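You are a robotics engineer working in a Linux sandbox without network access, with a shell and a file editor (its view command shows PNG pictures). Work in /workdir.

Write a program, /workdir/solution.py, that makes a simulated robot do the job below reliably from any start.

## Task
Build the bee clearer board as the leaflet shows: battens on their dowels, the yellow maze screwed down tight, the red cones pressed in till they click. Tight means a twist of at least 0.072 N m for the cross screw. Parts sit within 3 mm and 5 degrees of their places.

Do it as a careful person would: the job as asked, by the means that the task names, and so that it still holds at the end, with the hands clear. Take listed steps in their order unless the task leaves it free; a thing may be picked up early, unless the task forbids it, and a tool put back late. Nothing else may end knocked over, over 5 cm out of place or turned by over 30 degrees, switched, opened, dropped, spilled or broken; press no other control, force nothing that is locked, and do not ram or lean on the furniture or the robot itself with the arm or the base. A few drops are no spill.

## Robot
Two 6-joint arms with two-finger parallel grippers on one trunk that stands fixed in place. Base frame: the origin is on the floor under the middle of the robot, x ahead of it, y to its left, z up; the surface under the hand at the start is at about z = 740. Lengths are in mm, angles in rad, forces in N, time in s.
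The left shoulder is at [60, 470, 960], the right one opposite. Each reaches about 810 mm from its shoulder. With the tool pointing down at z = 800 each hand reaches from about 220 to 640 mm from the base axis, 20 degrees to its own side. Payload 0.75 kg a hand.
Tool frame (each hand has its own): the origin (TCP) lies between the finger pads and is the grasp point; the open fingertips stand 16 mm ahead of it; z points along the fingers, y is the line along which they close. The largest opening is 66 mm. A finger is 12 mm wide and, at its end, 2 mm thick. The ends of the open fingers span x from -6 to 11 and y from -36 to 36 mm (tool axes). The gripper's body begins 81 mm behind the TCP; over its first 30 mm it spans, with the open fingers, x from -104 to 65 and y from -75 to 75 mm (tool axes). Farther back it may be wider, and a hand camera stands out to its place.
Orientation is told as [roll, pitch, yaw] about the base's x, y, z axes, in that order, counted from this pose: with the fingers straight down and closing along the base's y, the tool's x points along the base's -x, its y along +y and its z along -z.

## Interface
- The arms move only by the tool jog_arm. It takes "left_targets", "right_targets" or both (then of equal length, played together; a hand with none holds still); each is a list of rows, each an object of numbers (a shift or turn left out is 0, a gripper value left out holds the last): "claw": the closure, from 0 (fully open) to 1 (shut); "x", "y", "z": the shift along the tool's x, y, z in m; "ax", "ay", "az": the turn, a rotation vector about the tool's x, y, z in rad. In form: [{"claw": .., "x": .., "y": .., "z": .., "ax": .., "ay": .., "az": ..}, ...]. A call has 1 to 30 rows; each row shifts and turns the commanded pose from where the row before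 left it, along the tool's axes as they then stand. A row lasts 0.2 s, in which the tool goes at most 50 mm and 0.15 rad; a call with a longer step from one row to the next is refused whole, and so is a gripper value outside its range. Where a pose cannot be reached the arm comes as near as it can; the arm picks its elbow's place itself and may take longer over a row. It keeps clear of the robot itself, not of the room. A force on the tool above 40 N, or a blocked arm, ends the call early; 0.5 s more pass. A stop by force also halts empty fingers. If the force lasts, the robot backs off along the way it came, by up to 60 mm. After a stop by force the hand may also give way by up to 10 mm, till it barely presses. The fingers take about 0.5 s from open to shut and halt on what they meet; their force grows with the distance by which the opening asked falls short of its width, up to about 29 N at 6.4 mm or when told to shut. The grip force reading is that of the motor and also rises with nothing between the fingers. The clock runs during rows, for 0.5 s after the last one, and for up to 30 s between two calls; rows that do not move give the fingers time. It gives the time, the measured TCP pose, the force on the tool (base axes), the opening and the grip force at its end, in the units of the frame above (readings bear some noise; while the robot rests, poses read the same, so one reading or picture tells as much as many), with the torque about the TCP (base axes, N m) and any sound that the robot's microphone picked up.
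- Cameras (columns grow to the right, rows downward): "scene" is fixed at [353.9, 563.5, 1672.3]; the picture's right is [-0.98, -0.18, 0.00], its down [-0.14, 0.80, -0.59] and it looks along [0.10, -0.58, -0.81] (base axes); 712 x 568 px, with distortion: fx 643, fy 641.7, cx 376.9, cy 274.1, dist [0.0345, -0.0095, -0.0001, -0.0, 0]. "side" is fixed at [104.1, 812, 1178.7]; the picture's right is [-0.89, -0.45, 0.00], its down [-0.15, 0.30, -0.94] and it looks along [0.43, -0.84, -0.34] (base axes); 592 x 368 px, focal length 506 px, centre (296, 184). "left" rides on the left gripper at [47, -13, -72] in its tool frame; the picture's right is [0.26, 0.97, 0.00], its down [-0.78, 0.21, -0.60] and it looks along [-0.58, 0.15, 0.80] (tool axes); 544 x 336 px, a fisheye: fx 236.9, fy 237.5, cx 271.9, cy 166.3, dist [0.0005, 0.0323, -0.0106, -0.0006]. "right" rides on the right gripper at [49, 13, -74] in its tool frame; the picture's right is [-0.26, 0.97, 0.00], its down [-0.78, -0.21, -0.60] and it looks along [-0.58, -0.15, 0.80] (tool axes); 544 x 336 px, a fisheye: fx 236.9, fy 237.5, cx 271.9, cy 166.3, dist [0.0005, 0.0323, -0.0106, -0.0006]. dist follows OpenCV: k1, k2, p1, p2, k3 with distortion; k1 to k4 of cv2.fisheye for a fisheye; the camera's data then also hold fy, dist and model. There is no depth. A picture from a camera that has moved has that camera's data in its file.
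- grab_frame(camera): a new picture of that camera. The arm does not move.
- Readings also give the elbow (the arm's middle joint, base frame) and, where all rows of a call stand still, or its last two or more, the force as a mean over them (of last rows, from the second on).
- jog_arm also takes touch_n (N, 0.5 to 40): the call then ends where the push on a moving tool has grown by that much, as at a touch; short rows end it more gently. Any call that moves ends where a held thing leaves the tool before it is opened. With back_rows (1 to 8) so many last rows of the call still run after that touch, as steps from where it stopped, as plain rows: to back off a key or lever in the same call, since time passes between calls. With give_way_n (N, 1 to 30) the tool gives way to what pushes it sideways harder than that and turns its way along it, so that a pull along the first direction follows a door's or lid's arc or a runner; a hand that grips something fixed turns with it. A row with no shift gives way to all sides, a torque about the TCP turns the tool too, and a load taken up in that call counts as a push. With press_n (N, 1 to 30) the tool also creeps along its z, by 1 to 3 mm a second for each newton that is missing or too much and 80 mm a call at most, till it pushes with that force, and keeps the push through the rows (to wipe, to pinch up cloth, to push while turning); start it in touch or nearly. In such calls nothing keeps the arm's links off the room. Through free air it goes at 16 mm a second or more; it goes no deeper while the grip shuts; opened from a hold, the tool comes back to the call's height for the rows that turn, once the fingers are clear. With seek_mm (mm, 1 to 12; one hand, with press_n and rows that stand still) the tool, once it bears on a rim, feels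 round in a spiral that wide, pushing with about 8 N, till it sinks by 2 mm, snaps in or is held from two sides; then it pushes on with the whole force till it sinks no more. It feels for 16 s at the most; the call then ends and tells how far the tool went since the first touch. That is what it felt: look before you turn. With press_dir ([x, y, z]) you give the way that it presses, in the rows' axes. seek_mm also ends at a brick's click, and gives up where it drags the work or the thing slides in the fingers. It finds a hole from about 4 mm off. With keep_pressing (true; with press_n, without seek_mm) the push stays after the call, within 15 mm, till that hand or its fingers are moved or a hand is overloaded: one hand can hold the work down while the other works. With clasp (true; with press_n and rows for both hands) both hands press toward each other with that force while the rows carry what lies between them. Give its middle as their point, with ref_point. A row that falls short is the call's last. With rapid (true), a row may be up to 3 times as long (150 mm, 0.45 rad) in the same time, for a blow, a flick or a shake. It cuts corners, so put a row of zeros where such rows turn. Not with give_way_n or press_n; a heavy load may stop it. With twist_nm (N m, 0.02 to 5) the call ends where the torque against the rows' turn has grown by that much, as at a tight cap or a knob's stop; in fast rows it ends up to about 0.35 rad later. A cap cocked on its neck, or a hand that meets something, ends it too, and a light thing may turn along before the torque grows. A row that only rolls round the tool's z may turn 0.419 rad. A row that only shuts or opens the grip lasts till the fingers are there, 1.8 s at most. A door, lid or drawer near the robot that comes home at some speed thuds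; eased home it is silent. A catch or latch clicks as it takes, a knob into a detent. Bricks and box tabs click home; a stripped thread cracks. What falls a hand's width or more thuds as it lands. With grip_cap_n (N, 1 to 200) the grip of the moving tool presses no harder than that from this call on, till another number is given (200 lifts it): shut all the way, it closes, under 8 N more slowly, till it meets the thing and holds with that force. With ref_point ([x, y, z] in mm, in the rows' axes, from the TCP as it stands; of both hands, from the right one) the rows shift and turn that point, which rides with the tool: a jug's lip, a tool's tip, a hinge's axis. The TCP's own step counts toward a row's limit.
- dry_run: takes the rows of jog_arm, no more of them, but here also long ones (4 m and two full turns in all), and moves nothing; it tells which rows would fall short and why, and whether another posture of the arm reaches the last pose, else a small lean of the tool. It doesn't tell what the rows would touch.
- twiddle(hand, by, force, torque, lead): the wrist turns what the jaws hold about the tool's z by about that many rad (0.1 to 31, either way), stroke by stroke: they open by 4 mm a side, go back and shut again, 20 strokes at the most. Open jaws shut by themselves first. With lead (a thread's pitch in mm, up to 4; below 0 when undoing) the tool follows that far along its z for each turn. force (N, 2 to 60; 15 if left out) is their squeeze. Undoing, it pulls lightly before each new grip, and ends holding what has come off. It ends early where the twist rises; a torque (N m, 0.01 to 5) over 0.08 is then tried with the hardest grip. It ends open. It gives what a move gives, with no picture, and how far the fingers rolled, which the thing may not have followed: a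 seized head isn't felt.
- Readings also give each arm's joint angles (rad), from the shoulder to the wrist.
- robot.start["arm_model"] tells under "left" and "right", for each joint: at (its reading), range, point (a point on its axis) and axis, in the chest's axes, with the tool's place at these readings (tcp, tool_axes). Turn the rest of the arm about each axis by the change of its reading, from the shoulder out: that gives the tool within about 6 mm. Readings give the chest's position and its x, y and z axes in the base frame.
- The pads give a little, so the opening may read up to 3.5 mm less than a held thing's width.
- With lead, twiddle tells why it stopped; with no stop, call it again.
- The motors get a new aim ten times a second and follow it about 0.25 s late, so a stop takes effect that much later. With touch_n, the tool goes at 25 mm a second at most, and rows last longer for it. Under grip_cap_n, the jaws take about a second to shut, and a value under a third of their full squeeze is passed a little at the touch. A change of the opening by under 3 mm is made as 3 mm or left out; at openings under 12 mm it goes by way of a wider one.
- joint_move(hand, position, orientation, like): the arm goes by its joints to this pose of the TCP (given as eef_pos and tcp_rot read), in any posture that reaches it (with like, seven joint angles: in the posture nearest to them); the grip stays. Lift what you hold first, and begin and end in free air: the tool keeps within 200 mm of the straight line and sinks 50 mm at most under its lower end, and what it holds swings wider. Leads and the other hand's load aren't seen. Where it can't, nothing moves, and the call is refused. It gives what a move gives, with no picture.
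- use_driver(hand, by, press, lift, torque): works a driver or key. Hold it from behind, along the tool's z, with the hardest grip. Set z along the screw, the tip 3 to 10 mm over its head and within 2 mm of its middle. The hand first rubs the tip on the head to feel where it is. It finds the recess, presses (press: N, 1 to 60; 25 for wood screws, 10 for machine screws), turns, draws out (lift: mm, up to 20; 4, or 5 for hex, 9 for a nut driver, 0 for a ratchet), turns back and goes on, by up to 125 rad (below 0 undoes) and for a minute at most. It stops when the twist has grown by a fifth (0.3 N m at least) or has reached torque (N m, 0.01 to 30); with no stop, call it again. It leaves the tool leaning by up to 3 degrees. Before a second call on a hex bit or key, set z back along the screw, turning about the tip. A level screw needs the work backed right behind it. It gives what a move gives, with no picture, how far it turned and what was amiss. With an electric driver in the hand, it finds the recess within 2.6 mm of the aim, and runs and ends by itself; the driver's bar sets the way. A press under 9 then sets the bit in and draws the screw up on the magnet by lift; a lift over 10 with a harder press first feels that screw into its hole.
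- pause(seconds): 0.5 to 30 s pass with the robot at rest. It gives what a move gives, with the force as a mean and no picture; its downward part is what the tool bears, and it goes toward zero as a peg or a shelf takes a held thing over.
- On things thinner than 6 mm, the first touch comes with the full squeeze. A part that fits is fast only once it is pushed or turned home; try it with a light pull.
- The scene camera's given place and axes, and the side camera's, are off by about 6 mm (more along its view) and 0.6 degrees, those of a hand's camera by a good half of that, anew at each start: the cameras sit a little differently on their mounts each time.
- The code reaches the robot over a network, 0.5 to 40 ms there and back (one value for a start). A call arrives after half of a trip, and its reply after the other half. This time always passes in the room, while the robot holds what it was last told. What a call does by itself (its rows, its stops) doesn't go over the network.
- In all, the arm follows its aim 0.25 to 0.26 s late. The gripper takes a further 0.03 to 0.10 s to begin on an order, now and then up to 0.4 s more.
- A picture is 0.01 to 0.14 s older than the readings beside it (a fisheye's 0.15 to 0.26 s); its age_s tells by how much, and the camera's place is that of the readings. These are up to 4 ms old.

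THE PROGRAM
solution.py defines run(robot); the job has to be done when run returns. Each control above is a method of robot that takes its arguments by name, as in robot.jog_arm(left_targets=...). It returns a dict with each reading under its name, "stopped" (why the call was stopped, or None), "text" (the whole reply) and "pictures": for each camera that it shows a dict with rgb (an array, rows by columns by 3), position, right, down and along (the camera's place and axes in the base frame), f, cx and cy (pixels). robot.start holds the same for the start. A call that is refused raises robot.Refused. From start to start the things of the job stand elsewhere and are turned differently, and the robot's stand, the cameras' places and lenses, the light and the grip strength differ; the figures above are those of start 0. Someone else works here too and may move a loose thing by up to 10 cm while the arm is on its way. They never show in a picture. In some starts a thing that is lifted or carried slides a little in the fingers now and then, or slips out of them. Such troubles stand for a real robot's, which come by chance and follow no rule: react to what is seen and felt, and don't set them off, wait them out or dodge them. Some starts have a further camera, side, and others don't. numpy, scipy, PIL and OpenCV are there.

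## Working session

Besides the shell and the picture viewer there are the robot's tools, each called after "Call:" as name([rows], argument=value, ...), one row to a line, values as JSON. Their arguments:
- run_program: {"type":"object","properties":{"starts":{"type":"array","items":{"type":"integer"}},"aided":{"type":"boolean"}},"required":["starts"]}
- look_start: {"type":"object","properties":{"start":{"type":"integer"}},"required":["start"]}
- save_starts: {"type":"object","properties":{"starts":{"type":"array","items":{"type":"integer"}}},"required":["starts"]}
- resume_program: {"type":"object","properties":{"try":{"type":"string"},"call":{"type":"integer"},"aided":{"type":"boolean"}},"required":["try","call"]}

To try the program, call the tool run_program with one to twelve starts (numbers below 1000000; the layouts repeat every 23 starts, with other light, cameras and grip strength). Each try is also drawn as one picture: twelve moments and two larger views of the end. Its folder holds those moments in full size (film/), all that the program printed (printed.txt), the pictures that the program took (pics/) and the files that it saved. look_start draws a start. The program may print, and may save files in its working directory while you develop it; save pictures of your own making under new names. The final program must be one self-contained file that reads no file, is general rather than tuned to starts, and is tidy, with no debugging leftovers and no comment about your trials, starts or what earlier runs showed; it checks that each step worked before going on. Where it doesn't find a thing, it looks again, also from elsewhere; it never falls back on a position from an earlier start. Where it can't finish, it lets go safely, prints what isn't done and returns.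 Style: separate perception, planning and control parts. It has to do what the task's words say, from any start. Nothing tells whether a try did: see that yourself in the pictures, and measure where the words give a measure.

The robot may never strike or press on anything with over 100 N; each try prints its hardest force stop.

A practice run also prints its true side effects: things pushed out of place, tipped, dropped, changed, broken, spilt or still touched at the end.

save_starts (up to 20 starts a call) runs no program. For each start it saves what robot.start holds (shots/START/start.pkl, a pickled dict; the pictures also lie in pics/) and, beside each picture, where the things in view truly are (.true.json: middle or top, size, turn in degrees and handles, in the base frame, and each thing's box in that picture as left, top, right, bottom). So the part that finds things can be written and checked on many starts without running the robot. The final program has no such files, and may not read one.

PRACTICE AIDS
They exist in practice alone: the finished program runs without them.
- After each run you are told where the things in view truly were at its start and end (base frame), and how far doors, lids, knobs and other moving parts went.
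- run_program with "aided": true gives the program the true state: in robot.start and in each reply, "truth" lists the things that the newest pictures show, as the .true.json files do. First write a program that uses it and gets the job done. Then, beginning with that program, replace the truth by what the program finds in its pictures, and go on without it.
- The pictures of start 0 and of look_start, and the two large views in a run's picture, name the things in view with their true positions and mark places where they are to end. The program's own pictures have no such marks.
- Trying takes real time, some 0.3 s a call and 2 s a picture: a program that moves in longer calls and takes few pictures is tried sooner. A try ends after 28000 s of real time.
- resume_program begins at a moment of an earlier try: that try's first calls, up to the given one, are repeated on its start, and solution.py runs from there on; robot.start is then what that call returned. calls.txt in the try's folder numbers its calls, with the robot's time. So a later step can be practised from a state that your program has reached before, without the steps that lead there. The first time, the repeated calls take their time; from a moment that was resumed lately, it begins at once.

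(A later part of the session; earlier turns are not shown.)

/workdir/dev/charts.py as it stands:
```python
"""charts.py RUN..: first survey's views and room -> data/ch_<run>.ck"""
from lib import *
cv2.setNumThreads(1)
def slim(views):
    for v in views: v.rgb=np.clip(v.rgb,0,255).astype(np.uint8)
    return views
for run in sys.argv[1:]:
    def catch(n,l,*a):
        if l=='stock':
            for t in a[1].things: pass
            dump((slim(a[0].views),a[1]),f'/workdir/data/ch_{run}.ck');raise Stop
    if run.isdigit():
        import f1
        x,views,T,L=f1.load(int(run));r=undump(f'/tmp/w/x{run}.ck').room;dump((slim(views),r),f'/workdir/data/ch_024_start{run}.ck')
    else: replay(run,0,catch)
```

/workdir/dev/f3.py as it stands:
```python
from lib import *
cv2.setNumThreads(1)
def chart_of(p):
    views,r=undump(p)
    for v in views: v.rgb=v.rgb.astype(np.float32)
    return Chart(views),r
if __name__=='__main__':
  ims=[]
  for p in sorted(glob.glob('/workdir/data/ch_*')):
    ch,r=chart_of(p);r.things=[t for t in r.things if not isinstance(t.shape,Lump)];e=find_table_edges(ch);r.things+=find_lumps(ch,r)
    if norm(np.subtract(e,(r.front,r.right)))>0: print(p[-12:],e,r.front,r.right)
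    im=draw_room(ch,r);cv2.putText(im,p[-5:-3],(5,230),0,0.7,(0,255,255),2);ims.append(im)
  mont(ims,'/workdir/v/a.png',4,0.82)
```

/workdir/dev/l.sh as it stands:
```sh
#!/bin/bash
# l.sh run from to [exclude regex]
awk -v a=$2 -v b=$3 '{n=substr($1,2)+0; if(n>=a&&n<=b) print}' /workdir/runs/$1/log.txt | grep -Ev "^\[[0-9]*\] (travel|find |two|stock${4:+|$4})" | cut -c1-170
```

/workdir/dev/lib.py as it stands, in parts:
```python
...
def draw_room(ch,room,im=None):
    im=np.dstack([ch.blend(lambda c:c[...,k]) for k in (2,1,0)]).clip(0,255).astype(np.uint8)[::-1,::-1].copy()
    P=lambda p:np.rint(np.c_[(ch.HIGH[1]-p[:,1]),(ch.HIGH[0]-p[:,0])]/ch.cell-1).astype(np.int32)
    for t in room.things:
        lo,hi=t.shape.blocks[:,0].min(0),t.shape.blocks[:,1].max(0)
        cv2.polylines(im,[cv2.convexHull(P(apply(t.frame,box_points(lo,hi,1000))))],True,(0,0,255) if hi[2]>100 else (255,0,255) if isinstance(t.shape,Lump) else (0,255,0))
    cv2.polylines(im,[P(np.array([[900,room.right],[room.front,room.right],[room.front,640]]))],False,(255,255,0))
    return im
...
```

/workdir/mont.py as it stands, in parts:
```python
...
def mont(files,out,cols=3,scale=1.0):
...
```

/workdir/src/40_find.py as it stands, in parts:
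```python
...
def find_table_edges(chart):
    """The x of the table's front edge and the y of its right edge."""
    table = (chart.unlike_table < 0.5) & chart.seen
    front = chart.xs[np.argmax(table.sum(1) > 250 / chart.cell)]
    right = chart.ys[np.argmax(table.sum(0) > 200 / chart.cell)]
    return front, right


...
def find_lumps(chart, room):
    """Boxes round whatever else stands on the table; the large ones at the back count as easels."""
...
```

```bash
cd /workdir && dev/l.sh 066_start127 72 116 "board" | cut -c1-150;  grep stock runs/066_start127/log.txt | head -2 | cut -c1-400
```

```text
[76] long batten #35 0.99 61 w0.90 (0.4 0.4 -0.3 -3.3 -0.9 -0.9)
[76] sits long batten (0.2)
[79] long batten #37 0.94 56 w0.75 (0.2 0.2 -0.3 2.0 -1.7 0.8)
[79] sits long batten (0.6)
[80] CK t=136 cpu=28 wall=251
[80] place (396.0 -104.0) 53.06
[80] shift short batten left 0.30 (509.0 191.0 740.0) 0.00
[83] short batten #38 0.99 109 w0.94 (1.6 0.6 -1.1 3.9 -1.7 -5.5)
[86] reached (0.0 0.8 -0.5 0.7 1.4 4.3)
[87] shut 18.80 28.90
[90] short batten #39 1.00 66 w0.92 (0.1 0.1 0.6 -7.0 5.5 4.6)
[92] put (0.5 -0.6 -0.5 3.4 -2.3 -5.8)
[94] CK t=166 cpu=37 wall=294
[94] place (396.0 -104.0) 51.56
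[94] shift long batten left right 5.30 (495.1 -107.6 749.0) 0.00
[97] long batten #40 0.99 97 w0.00 (-1.6 0.0 0.4 -0.2 1.0 -5.7)
[98] long batten #41 0.99 167 w0.97 (-0.4 -0.1 1.2 1.1 0.6 0.9)
[104] reached (-0.3 0.1 0.6 0.2 -2.9 0.4) (-0.7 -0.3 -0.3 -2.0 4.5 -2.2)
[105] shut 19.10 19.10 29.10 29.20
[110] long batten #42 0.98 86 w0.90 (-0.8 -1.2 -0.2 2.7 -8.7 -4.1)
[111] long batten #43 0.99 124 w0.98 (0.3 0.2 -0.2 -0.9 -18.0 -0.4)
[113] put (0.6 0.5 0.9 0.4 -3.0 -0.5)
[115] CK t=212 cpu=53 wall=372
[115] place (384.0 -128.0) 52.47
[115] MISHAP the board is out of reach
[45] stock #23 203.00 -619.00 board (547.2 -147.7) long  (399.6 -139.9) long  (345.8 -80.8) short (613.4 320.5) short (507.8 145.9) maze (536.0 -460.9) cone (439.9 -548.2) cone (361.9 -479.8) cone (457.1 245.1) cone (363.5 365.8) screw (662.7 -487.8) screw (663.0 -465.8) screw (662.5 -509.8) obsta (258.5 15.5) obsta (479.0 603.5) obsta (554.0 447.5) obsta (603.0 -573.9) obsta (603.0 -573.9) obsta 
[147] stock #58 203.00 -619.00 board (547.0 -146.6) long  (452.1 -141.1) screw (662.7 -487.8) screw (663.0 -465.8) screw (662.5 -509.8) long  (497.9 -106.8) short (612.5 321.3) short (507.6 190.3) maze (534.8 -459.7) cone (441.4 -548.5) cone (361.7 -479.2) cone (457.3 244.8) cone (364.0 365.2) obsta (257.0 -7.0) obsta (478.7 623.5) obsta (554.0 447.5) obsta (602.0 -572.5) obsta (602.0 -572.5) obst
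```

```bash
cd /workdir && python dev/charts.py 066_start127 && cat > dev/f5.py <<'E'
from f3 import *
ims=[]
for n in sys.argv[1:]:
    ch,r=chart_of(f'/workdir/data/ch_{n}.ck');r.things=[t for t in r.things if not isinstance(t.shape,Lump)];r.front,r.right=find_table_edges(ch);r.things+=find_lumps(ch,r)
    ims.append(draw_room(ch,r));ims.append(cv2.cvtColor(np.uint8(255*ch.unlike_table*ch.seen+128*~ch.seen)[::-1,::-1].copy(),cv2.COLOR_GRAY2BGR))
mont(ims,'/workdir/v/a.png',2,1.5)
E
python dev/f5.py 066_start127; for r in runs/0{54,55,61,63,64,66}_start*; do s=${r##*start}; echo "$((s%23)) $(grep -m1 -o 'stock #[0-9]* [-0-9.]* [-0-9.]*' $r/log.txt | cut -d' ' -f3,4 | sed 's/\.00//g')"; done | sort -n | awk '{a[$1]=a[$1]" | "$2" "$3}END{for(k=0;k<23;k++)print k,a[k]}'
```

```text
0  | 293 -613
1  | 248 -661 | 248 -664 | 254 -658
2  | 329 -571 | 332 -568 | 344 -571
3  | 293 -616 | 293 -616 | 293 -616
4  | 293 -616
5  | 242 -613 | 248 -613
6  | 248 -658 | 248 -661 | 254 -658
7  | 284 -622 | 290 -610 | 290 -616
8  | 335 -559 | 347 -562
9  | 248 -664 | 254 -661
10  | 245 -610 | 251 -607
11  | 293 -610 | 296 -607
12  | 203 -619 | 290 -616 | 296 -613
13  | 290 -613 | 293 -610
14  | 248 -607 | 248 -610
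15  | 338 -568 | 341 -568
16  | 233 -622 | 239 -619 | 248 -616
17  | 335 -559 | 335 -559 | 335 -559
18  | 332 -568
19  | 287 -613 | 296 -610
20  | 344 -556
21  | 341 -562
22  | 290 -613
```

View /workdir/v/a.png

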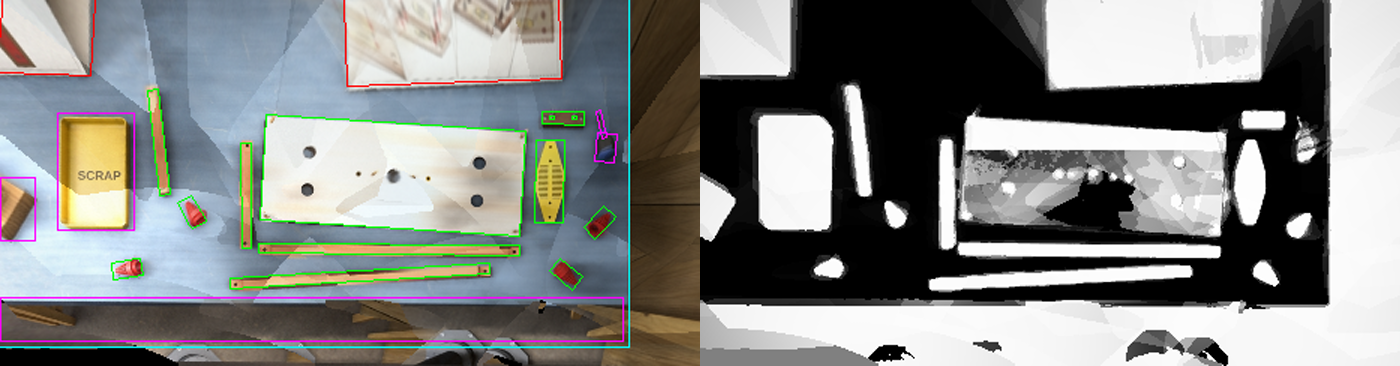

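```bash
cd /workdir; wc -l src/*; cat src/80_survey*
```

```text
    19 src/00_head.py
   210 src/10_geometry.py
   361 src/20_shapes.py
   184 src/30_fit.py
   123 src/35_calib.py
   209 src/40_find.py
   461 src/50_plan.py
   226 src/60_control.py
   133 src/65_sight.py
   311 src/70_hands.py
   152 src/75_screws.py
   124 src/80_survey.py
   197 src/90_job.py
  2710 total


# ======================================================================================
# Control: looking over the table
# ======================================================================================

Shot = collections.namedtuple("Shot", "view arm q shows_board")


class Survey:
    """Finds the board and everything round it, and calibrates the arms on the way."""

    # Stations: a point of the board as it first lay (x mirrored for the right arm), distance and turn.
    CLOSE = [(230, 20, 330, 0), (150, 0, 290, 0), (120, 30, 190, 0), (200, -20, 200, -0.7), (240, 70, 220, 1.2)]
    WIDE = [(150, 220, 280, 0.4), (400, 240, 280, 0), (370, 100, 270, 0), (370, -90, 270, 0)]
    SHIFTS = [(0, 0), (-25, 20), (-50, -50), (50, 40), (20, -30)]

    def __init__(self, hands):
        self.hands, self.rig, self.room, self.sight = hands, hands.rig, hands.room, hands.sight
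        self.board, self.first_place, self.calibrated, self.rounds = hands.board, None, False, 0

    def look_round(self):
        """Brings the room up to date. Looks again from elsewhere while a part is missing."""
        for arm in self.rig.arms.values():
            if arm.model.mount is None:
                self._find_mount(arm)
            self.hands.park(arm)
        if not self.calibrated:
            self.sight.forget()
            self._find_board()
            self.first_place = self.board.frame
        for _ in range(2):
            shift, self.rounds = self.SHIFTS[self.rounds % len(self.SHIFTS)], self.rounds + 1
            shots = [shot for arm in self.rig.arms.values() for shot in self._shots(arm, shift)]
            for view, arm, q, _ in shots:
                view.camera = arm.model.tool(q) @ arm.model.mount
            chart = Chart([shot.view for shot in shots])
            if not self.calibrated:
                self.room.front, self.room.right = find_table_edges(chart)
                self.calibrated = True
            if self._take_stock(chart):
                break

    def _find_mount(self, arm):
        def mount():
            picture = self.rig.picture(arm.hand)
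            return find_camera_mount(picture, told_tool_pose(self.rig.reply, arm.hand), arm.opening)

        found = [mount()]
        self.hands.park(arm)
        found.append(mount())
        note("mount", [(m[:3, 3], fit.support) for m, fit in found])  # DEV
        arm.model.mount = max(found, key=lambda pair: pair[1].support)[0]

    def _distant_views(self):
        """Views of the whole table with their cameras' doubt: the fixed cameras first, then the hands."""
        for camera in self.rig.fixed_cameras:
            picture = self.rig.picture(camera)
            yield View(picture, told_camera_pose(picture)), spread(6, 8, 0.011, 0.011)
        for arm, x in itertools.product(self.rig.arms.values(), (520, 440)):
            tool = looking_at(arm, np.array([x, 0.3 * arm.shoulder[1] - 60, TABLE]), 340)
            if tool is not None:
                self.hands.travel(arm, tool, Fingers.WIDEST)
                view = self.rig.look(arm)
                self.hands.park(arm)
                yield view, spread(8, 8, 0.05, 0.05)

    def _find_board(self):
        for view, doubt in self._distant_views():
            frame = find_board(view, self.sight.assembly, doubt, self.board.local)
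            if frame is not None:
                self.board.frame = frame
                self.sight.calibration.board_may_have_moved(15, 0.02)
                if self.board not in self.room.things:
                    self.room.things.append(self.board)
                return
        raise Mishap("the board is not to be seen")

    def _shot(self, arm, point, distance, turn):
        """Looks at a point, if the arm can."""
        tool = looking_at(arm, point, distance, turn)
        if tool is None or arm.model.joints_for(tool) is None:
            return None
        self.hands.travel(arm, tool, Fingers.WIDEST)
        view = self.rig.look(arm)
        try:
            self.sight.board_in(arm, view)
        except Mishap:
            return Shot(view, arm, arm.q, False)
        return Shot(view, arm, arm.q, True)

    def _shots(self, arm, shift):
        """One arm's views from its stations."""
        side = np.sign(arm.shoulder[1])
        stations = [(self.board.frame, self.CLOSE[:1] if self.calibrated else self.CLOSE),
                    (self.first_place, self.CLOSE[1:2] * self.calibrated + self.WIDE)]
        shots = [self._shot(arm, apply(frame, (side * (x + shift[0]), y + shift[1], 0)), distance, turn)
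                 for frame, own in stations for x, y, distance, turn in own]
        shots = [shot for shot in shots if shot is not None]
        self.hands.park(arm)
        if sum(shot.shows_board for shot in shots) < (1 if self.calibrated else 4):
            self._find_board()
            raise Mishap(f"the {arm.hand} hand did not see the board")
        return shots

    def _take_stock(self, chart):
        """Finds all that is not fixed anew. Tells whether all parts are there."""
        room, complete = self.room, True
        blocks = room.of(BLOCK)
        room.things[:] = [thing for thing in room.things if thing.seat is not None
                          or thing in [self.board] + blocks or thing.carrier in blocks]
        for shape in (LONG, SHORT, MAZE, CONE, BLOCK):
            wanted = max(sum(slot.shape is shape for slot in SLOTS), 1) - len(room.of(shape))
            frames = find_parts(chart, shape, wanted, room, self.board) if wanted else []
            complete &= len(frames) == wanted
            for part in [Part(shape, frame) for frame in frames]:
                room.things.append(part)
                if resting_height(part.frame[:3, 3], self.board) > TABLE:
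                    part.ride(self.board)
                for at in ScrewBlock.SCREWS if shape is BLOCK else ():
                    room.things.append(Part(SCREW, pose(at), part))
        room.things += find_lumps(chart, room)
        note("stock", chart, room)  # DEV
        return complete
```

```bash
cd /workdir; cat src/40_find*; cat dev/f5.py dev/f3.py dev/mt.py
```

```text
# ======================================================================================
# Perception: finding things on the table
# ======================================================================================

class Chart:
    """The table from above, pieced together from views; the closest view counts most."""

    LOW, HIGH = np.array([170.0, -760.0]), np.array([900.0, 640.0])
    BACK = 600.0                            # only behind this do leaflets stand

    def __init__(self, views, cell=3.0):
        self.views, self.cell = views, cell
        self.xs, self.ys = (np.arange(low, high, cell) for low, high in zip(self.LOW, self.HIGH))
        self.points = np.stack(np.meshgrid(self.xs, self.ys, [TABLE + Board.THICK], indexing="ij"), -1)[:, :, 0]
        self.colours, sharpness = [], []
        for view in views:
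            sight = self.points - view.eye
            seen = ndimage.minimum_filter(view.sees(self.points), 3)
            sharpness.append(seen * -sight[..., 2] * 300 ** 2 / norm(sight) ** 3)
            self.colours.append(view.sample(view.project(self.points)))
        self.sharpness = np.array(sharpness, np.float32)
        self.seen = self.sharpness.max(0) > 0.06

    def blend(self, feature, favour=4.0):
        """A feature of each view's colours, averaged with favour for the sharper views."""
        weights = self.sharpness ** favour
        total = sum(weight * feature(colours) for weight, colours in zip(weights, self.colours))
        return total / (weights.sum(0) + 0.03 ** favour)

    def _rise(self, tone, axis):
        def rise(colours):
            slopes = np.gradient(cv2.GaussianBlur(colours @ np.float32(tone), (0, 0), 0.7))
            return slopes[axis] / (np.hypot(*slopes) + 9)
        return cv2.GaussianBlur(self.blend(rise), (0, 0), 0.8)

    def outline_scores(self, shape):
        """For each cell, how well the shape's outline matches round it at best, and at which yaw."""
        edges = shape.edges(5000 * EZ)
        half = int(norm(edges[:, 0, :2]).max() / self.cell) + 2
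        rises = [np.pad(self._rise(edges[0, 3], axis), half) for axis in (0, 1)]
        edges = edges[::1 + len(edges) // 60]
        pulls = -unit(edges[:, 2]) / len(edges)
        (rows, columns), yaws = self.seen.shape, np.arange(0, np.pi, min(2.2 / half, 0.1))
        scores = np.zeros((len(yaws), rows, columns), np.float32)
        for score, yaw in zip(scores, yaws):
            cells = np.rint(edges[:, 0] @ rot_z(yaw).T / self.cell).astype(int) + half
            for (row, column, _), pull in zip(cells, pulls @ rot_z(yaw).T):
                for rise, weight in zip(rises, pull):
                    cv2.scaleAdd(rise[row:row + rows, column:column + columns], weight, score, score)
        return scores.max(0), yaws[scores.argmax(0)]

    def redness(self):
        feature = self.blend(lambda c: c @ np.float32([1, -2, 1]) / (c.sum(-1) + 30))
        return cv2.GaussianBlur(np.clip(feature, 0, 0.5), (0, 0), 7 / self.cell)

    def peaks(self, scores, least, count):
        """The cells of the highest peaks."""
        top = (scores == ndimage.maximum_filter(scores, int(20 / self.cell) | 1)) & (scores > least)
        return [tuple(cell) for cell in np.argwhere(top)[np.argsort(-scores[top])[:count]]]

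    def unlike_table(self):
        """The share of the views in which each cell is not the bare blue-grey table."""
        def unlike(colours):
            red, green, blue = np.moveaxis(cv2.GaussianBlur(colours, (0, 0), 0.7), -1, 0) + 8
            blueness, light = np.log(blue / red), np.log(green)
            table = (blueness > 0.03) & self.seen
            usual = np.median(blueness[table]) if table.any() else 0.2
            around = cv2.medianBlur(np.uint8(40 * light), int(100 / self.cell) | 1) / 40
            white = (green > 205) & (blueness < 0.3 * usual) & (self.points[..., 0] > self.BACK)
            return (blueness < 0.3 * usual - 0.06) | (blueness > usual + 0.3) | (light < around - 0.55) | white
        return self.blend(unlike, 1.0)


def resting_height(point, board):
    """The height of what is under a point: the board or the table."""
    on_board = np.all(np.abs(apply(inverse(board.frame), point)[:2]) < Board.HALF)
    return TABLE + Board.THICK * on_board


def fit_in_views(views, shape, starts, prior, others):
    """Fits a shape in the views that show it best, one after the other. Gives its support and pose."""
    def shown(view):
        return np.linalg.det(EdgeSearch(view, shape, starts[0], others).hold() + 0.1 * np.eye(2))

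    def latest(chain):
        return max(chain[::-1], key=lambda fit: fit.good(0.6, 8))

    first, *more = sorted(views, key=shown, reverse=True)[:3]
    best = (0.0, None)
    fits = [fit_shape(first, shape, start, prior, others) for start in starts]
    for fit in sorted(fits, key=lambda fit: -fit.support * fit.found)[:3]:
        chain = [fit]
        for view in more:
            known = latest(chain)
            chain.append(fit_shape(view, shape, known.frame, known.covariance + prior / 10, others))
        found = sum(fit.found for fit in chain)
        support = found / (1 + sum(fit.found / fit.support for fit in chain if fit.found))
        if found > 10 and max(fit.weakest for fit in chain) > 0.5 and support > best[0]:
            best = (support, latest(chain).frame)
    return best


def find_board(view, shape, doubt, last):
    """The board's pose from a view whose camera is known only within doubt, or None."""
    chart = Chart([view], 5.0)
    scores, yaws = chart.outline_scores(BOARD)
    guesses = [(pose(chart.points[cell], rot_z(yaws[cell])), spread(6, 1, 0.002, 0.03))
               for cell in chart.peaks(scores, 0.1, 4)]
    for start, prior in guesses + [(last, spread(40, 1, 0.002, 0.12))] * (last is not None):
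        lever = carried(view.eye, start[:3, 3])
        fit = best_fit(view, shape, [start] * 4, prior + lever @ doubt @ lever.T)
        note("find board", view, fit, start)  # DEV
        if fit.good(0.55, 60) and fit.weakest > 0.35:
            sight = fit.frame[:3, 3] - view.eye
            middle = view.eye + sight * (TABLE + Board.THICK - view.eye[2]) / sight[2]
            return pose(middle, rot_z(yaw_of(fit.frame) % np.pi))
    return None


def find_parts(chart, shape, count, room, board):
    """The poses of up to so many things of a shape that the room does not know of yet."""
    if shape is CONE:
        scores, least, prior = chart.redness(), 0.15, spread(6, 0.7, 0.03, 0.25)
    else:
        (scores, yaws), least = chart.outline_scores(shape), 0.35
        prior = spread(3, 0.7, 0.003, 3 / shape.blocks[..., 0].max())
    known = [thing for thing in room.things if thing is not board and not isinstance(thing.shape, Lump)]
    scores *= room.on_table(chart.points, -20)
    scores[scores > least] *= room.distances(chart.points[scores > least] + 4 * EZ, known) > 5
    found = []
    for cell in chart.peaks(scores, least, 4 * count + 12):
        point = chart.points[cell] * (1, 1, 0)
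        point[2] = resting_height(point, board)
        others = known + [Part(shape, frame) for frame in found]
        if len(found) == count or room.distances(point[None] + 5 * EZ, others)[0] < 3:
            continue
        if shape is CONE:
            starts = [lying_cone(point - 6 * rot_z(heading)[:, 0], heading) for heading in circle(12)]
            starts.append(pose(point + Cone.COLLAR * EZ))
        else:
            starts = [pose(point, rot_z(yaws[cell]))]
        support, frame = fit_in_views(chart.views, shape, starts, prior, others + [board])
        if support < 0.8 and point[2] > TABLE:
            askew = fit_in_views(chart.views, shape, starts, prior + spread(0, 5, 0.05, 0), others + [board])
            if askew[0] > support and askew[1][2, 3] > point[2] - 2:
                support, frame = askew
        note("find", shape.name, float(scores[cell]), point[:2], float(support))  # DEV
        if support > 0.66:
            found.append(squared_up(shape, frame))
    return found


def find_table_edges(chart):
    """The x of the table's front edge and the y of its right edge."""
    table = (chart.unlike_table < 0.5) & chart.seen
    front = chart.xs[np.argmax(table.sum(1) > 250 / chart.cell)]
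    right = chart.ys[np.argmax(table.sum(0) > 200 / chart.cell)]
    return front, right


def easel_behind(chart, blob):
    """A slope that rises behind a blob's front edge, the only part of a tall thing that the chart shows in place."""
    columns = np.flatnonzero(blob.any(0))
    fronts = chart.points[blob.argmax(0)[columns], columns] * (1, 1, 0)
    lines = [pose(point, rot_z(yaw)) for point in fronts[::4] for yaw in deg(np.arange(-20, 21))]
    line = max(lines, key=lambda line: np.sum(np.abs(apply(inverse(line), fronts)[:, 0]) < 6))
    local = apply(inverse(line), fronts)
    along = local[np.abs(local[:, 0]) < 12, 1]
    steps = [((x - 3, along.min() - 5, 0), (200, along.max() + 5, 2 * x + 45)) for x in range(0, 121, 20)]
    return Part(Lump(*steps), raised(line, TABLE))


def shaft_of(chart, room, handle):
    """A box round the thin shaft that may stick out of a small thing, in a list."""
    def thinness(colours):
        light = np.log(colours[..., 1] + 8)
        return np.abs(light - cv2.medianBlur(light, 5))

    frames = [pose(handle.frame[:3, 3], rot_z(heading)) for heading in circle(60)]
    points = np.concatenate([apply(frame, [(x, 0, 5) for x in range(28, 66, 2)]) for frame in frames])
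    thin = ndimage.map_coordinates(chart.blend(thinness, 2.0), ((points[:, :2] - chart.LOW) / chart.cell).T, order=1)
    scores = np.sqrt(thin * (room.distances(points, room.things) > 7)).reshape(len(frames), -1).mean(1)
    return [Part(Lump(((20, -5, 0), (76, 5, 20))), frames[scores.argmax()])] if scores.max() > 0.3 else []


def find_lumps(chart, room):
    """Boxes round whatever else stands on the table; the large ones at the back count as easels."""
    strange = (chart.unlike_table > 0.7) & room.on_table(chart.points, 12)
    fitted = [thing for thing in room.things if thing.seat is not None]
    for things, margin in ((room.things, 9), (fitted, 22)):
        strange[strange] = room.distances(chart.points[strange], things) > margin
    labels, count = ndimage.label(ndimage.binary_opening(ndimage.binary_closing(strange), iterations=2))
    light, redness, lumps = chart.blend(lambda c: np.log(c[..., 1] + 8)), chart.redness(), []
    for label in range(1, count + 1):
        blob = labels == label
        points = chart.points[blob][:, :2]
        middle, sizes, angle = cv2.minAreaRect(np.float32(points))
        half = np.array(sizes) / 2 + chart.cell
        dark = light[blob].mean() < np.median(light[ndimage.binary_dilation(blob, iterations=10)]) - 0.08
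        if middle[0] > Chart.BACK + 80 and half.max() > 60:
            lumps.append(easel_behind(chart, blob))
        elif half.min() > 45 or (dark and redness[blob].mean() < 0.1):
            lumps.append(Part(Lump(((*-half, 0), (*half, 36))), flat_pose(*middle, TABLE, deg(angle))))
            if half.max() < 36:
                lumps += shaft_of(chart, room, lumps[-1])
    return lumps
from f3 import *
ims=[]
for n in sys.argv[1:]:
    ch,r=chart_of(f'/workdir/data/ch_{n}.ck');r.things=[t for t in r.things if not isinstance(t.shape,Lump)];r.front,r.right=find_table_edges(ch);r.things+=find_lumps(ch,r)
    ims.append(draw_room(ch,r));ims.append(cv2.cvtColor(np.uint8(255*ch.unlike_table*ch.seen+128*~ch.seen)[::-1,::-1].copy(),cv2.COLOR_GRAY2BGR))
mont(ims,'/workdir/v/a.png',2,1.5)
from lib import *
cv2.setNumThreads(1)
def chart_of(p):
    views,r=undump(p)
    for v in views: v.rgb=v.rgb.astype(np.float32)
    return Chart(views),r
if __name__=='__main__':
  ims=[]
  for p in sorted(glob.glob('/workdir/data/ch_*')):
    ch,r=chart_of(p);r.things=[t for t in r.things if not isinstance(t.shape,Lump)];e=find_table_edges(ch);r.things+=find_lumps(ch,r)
    if norm(np.subtract(e,(r.front,r.right)))>0: print(p[-12:],e,r.front,r.right)
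    im=draw_room(ch,r);cv2.putText(im,p[-5:-3],(5,230),0,0.7,(0,255,255),2);ims.append(im)
  mont(ims,'/workdir/v/a.png',4,0.82)
from lib import *
run=sys.argv[1];st,P=logpics(run);ims=[]
for cam,p,r in P[:5]:
    if cam not in HANDS: continue
    m,f=find_camera_mount(p,told_tool_pose(r,cam),r[cam+'_gripper_width']);print(cam,m[:3,3],f.support,f.found,(inverse(told_tool_pose(r,cam))@told_camera_pose(p))[:3,3])
    ims.append(draw(f.search.view,[f],2))
mont(ims[-2:],'/workdir/v/a.png',2,0.8)
```

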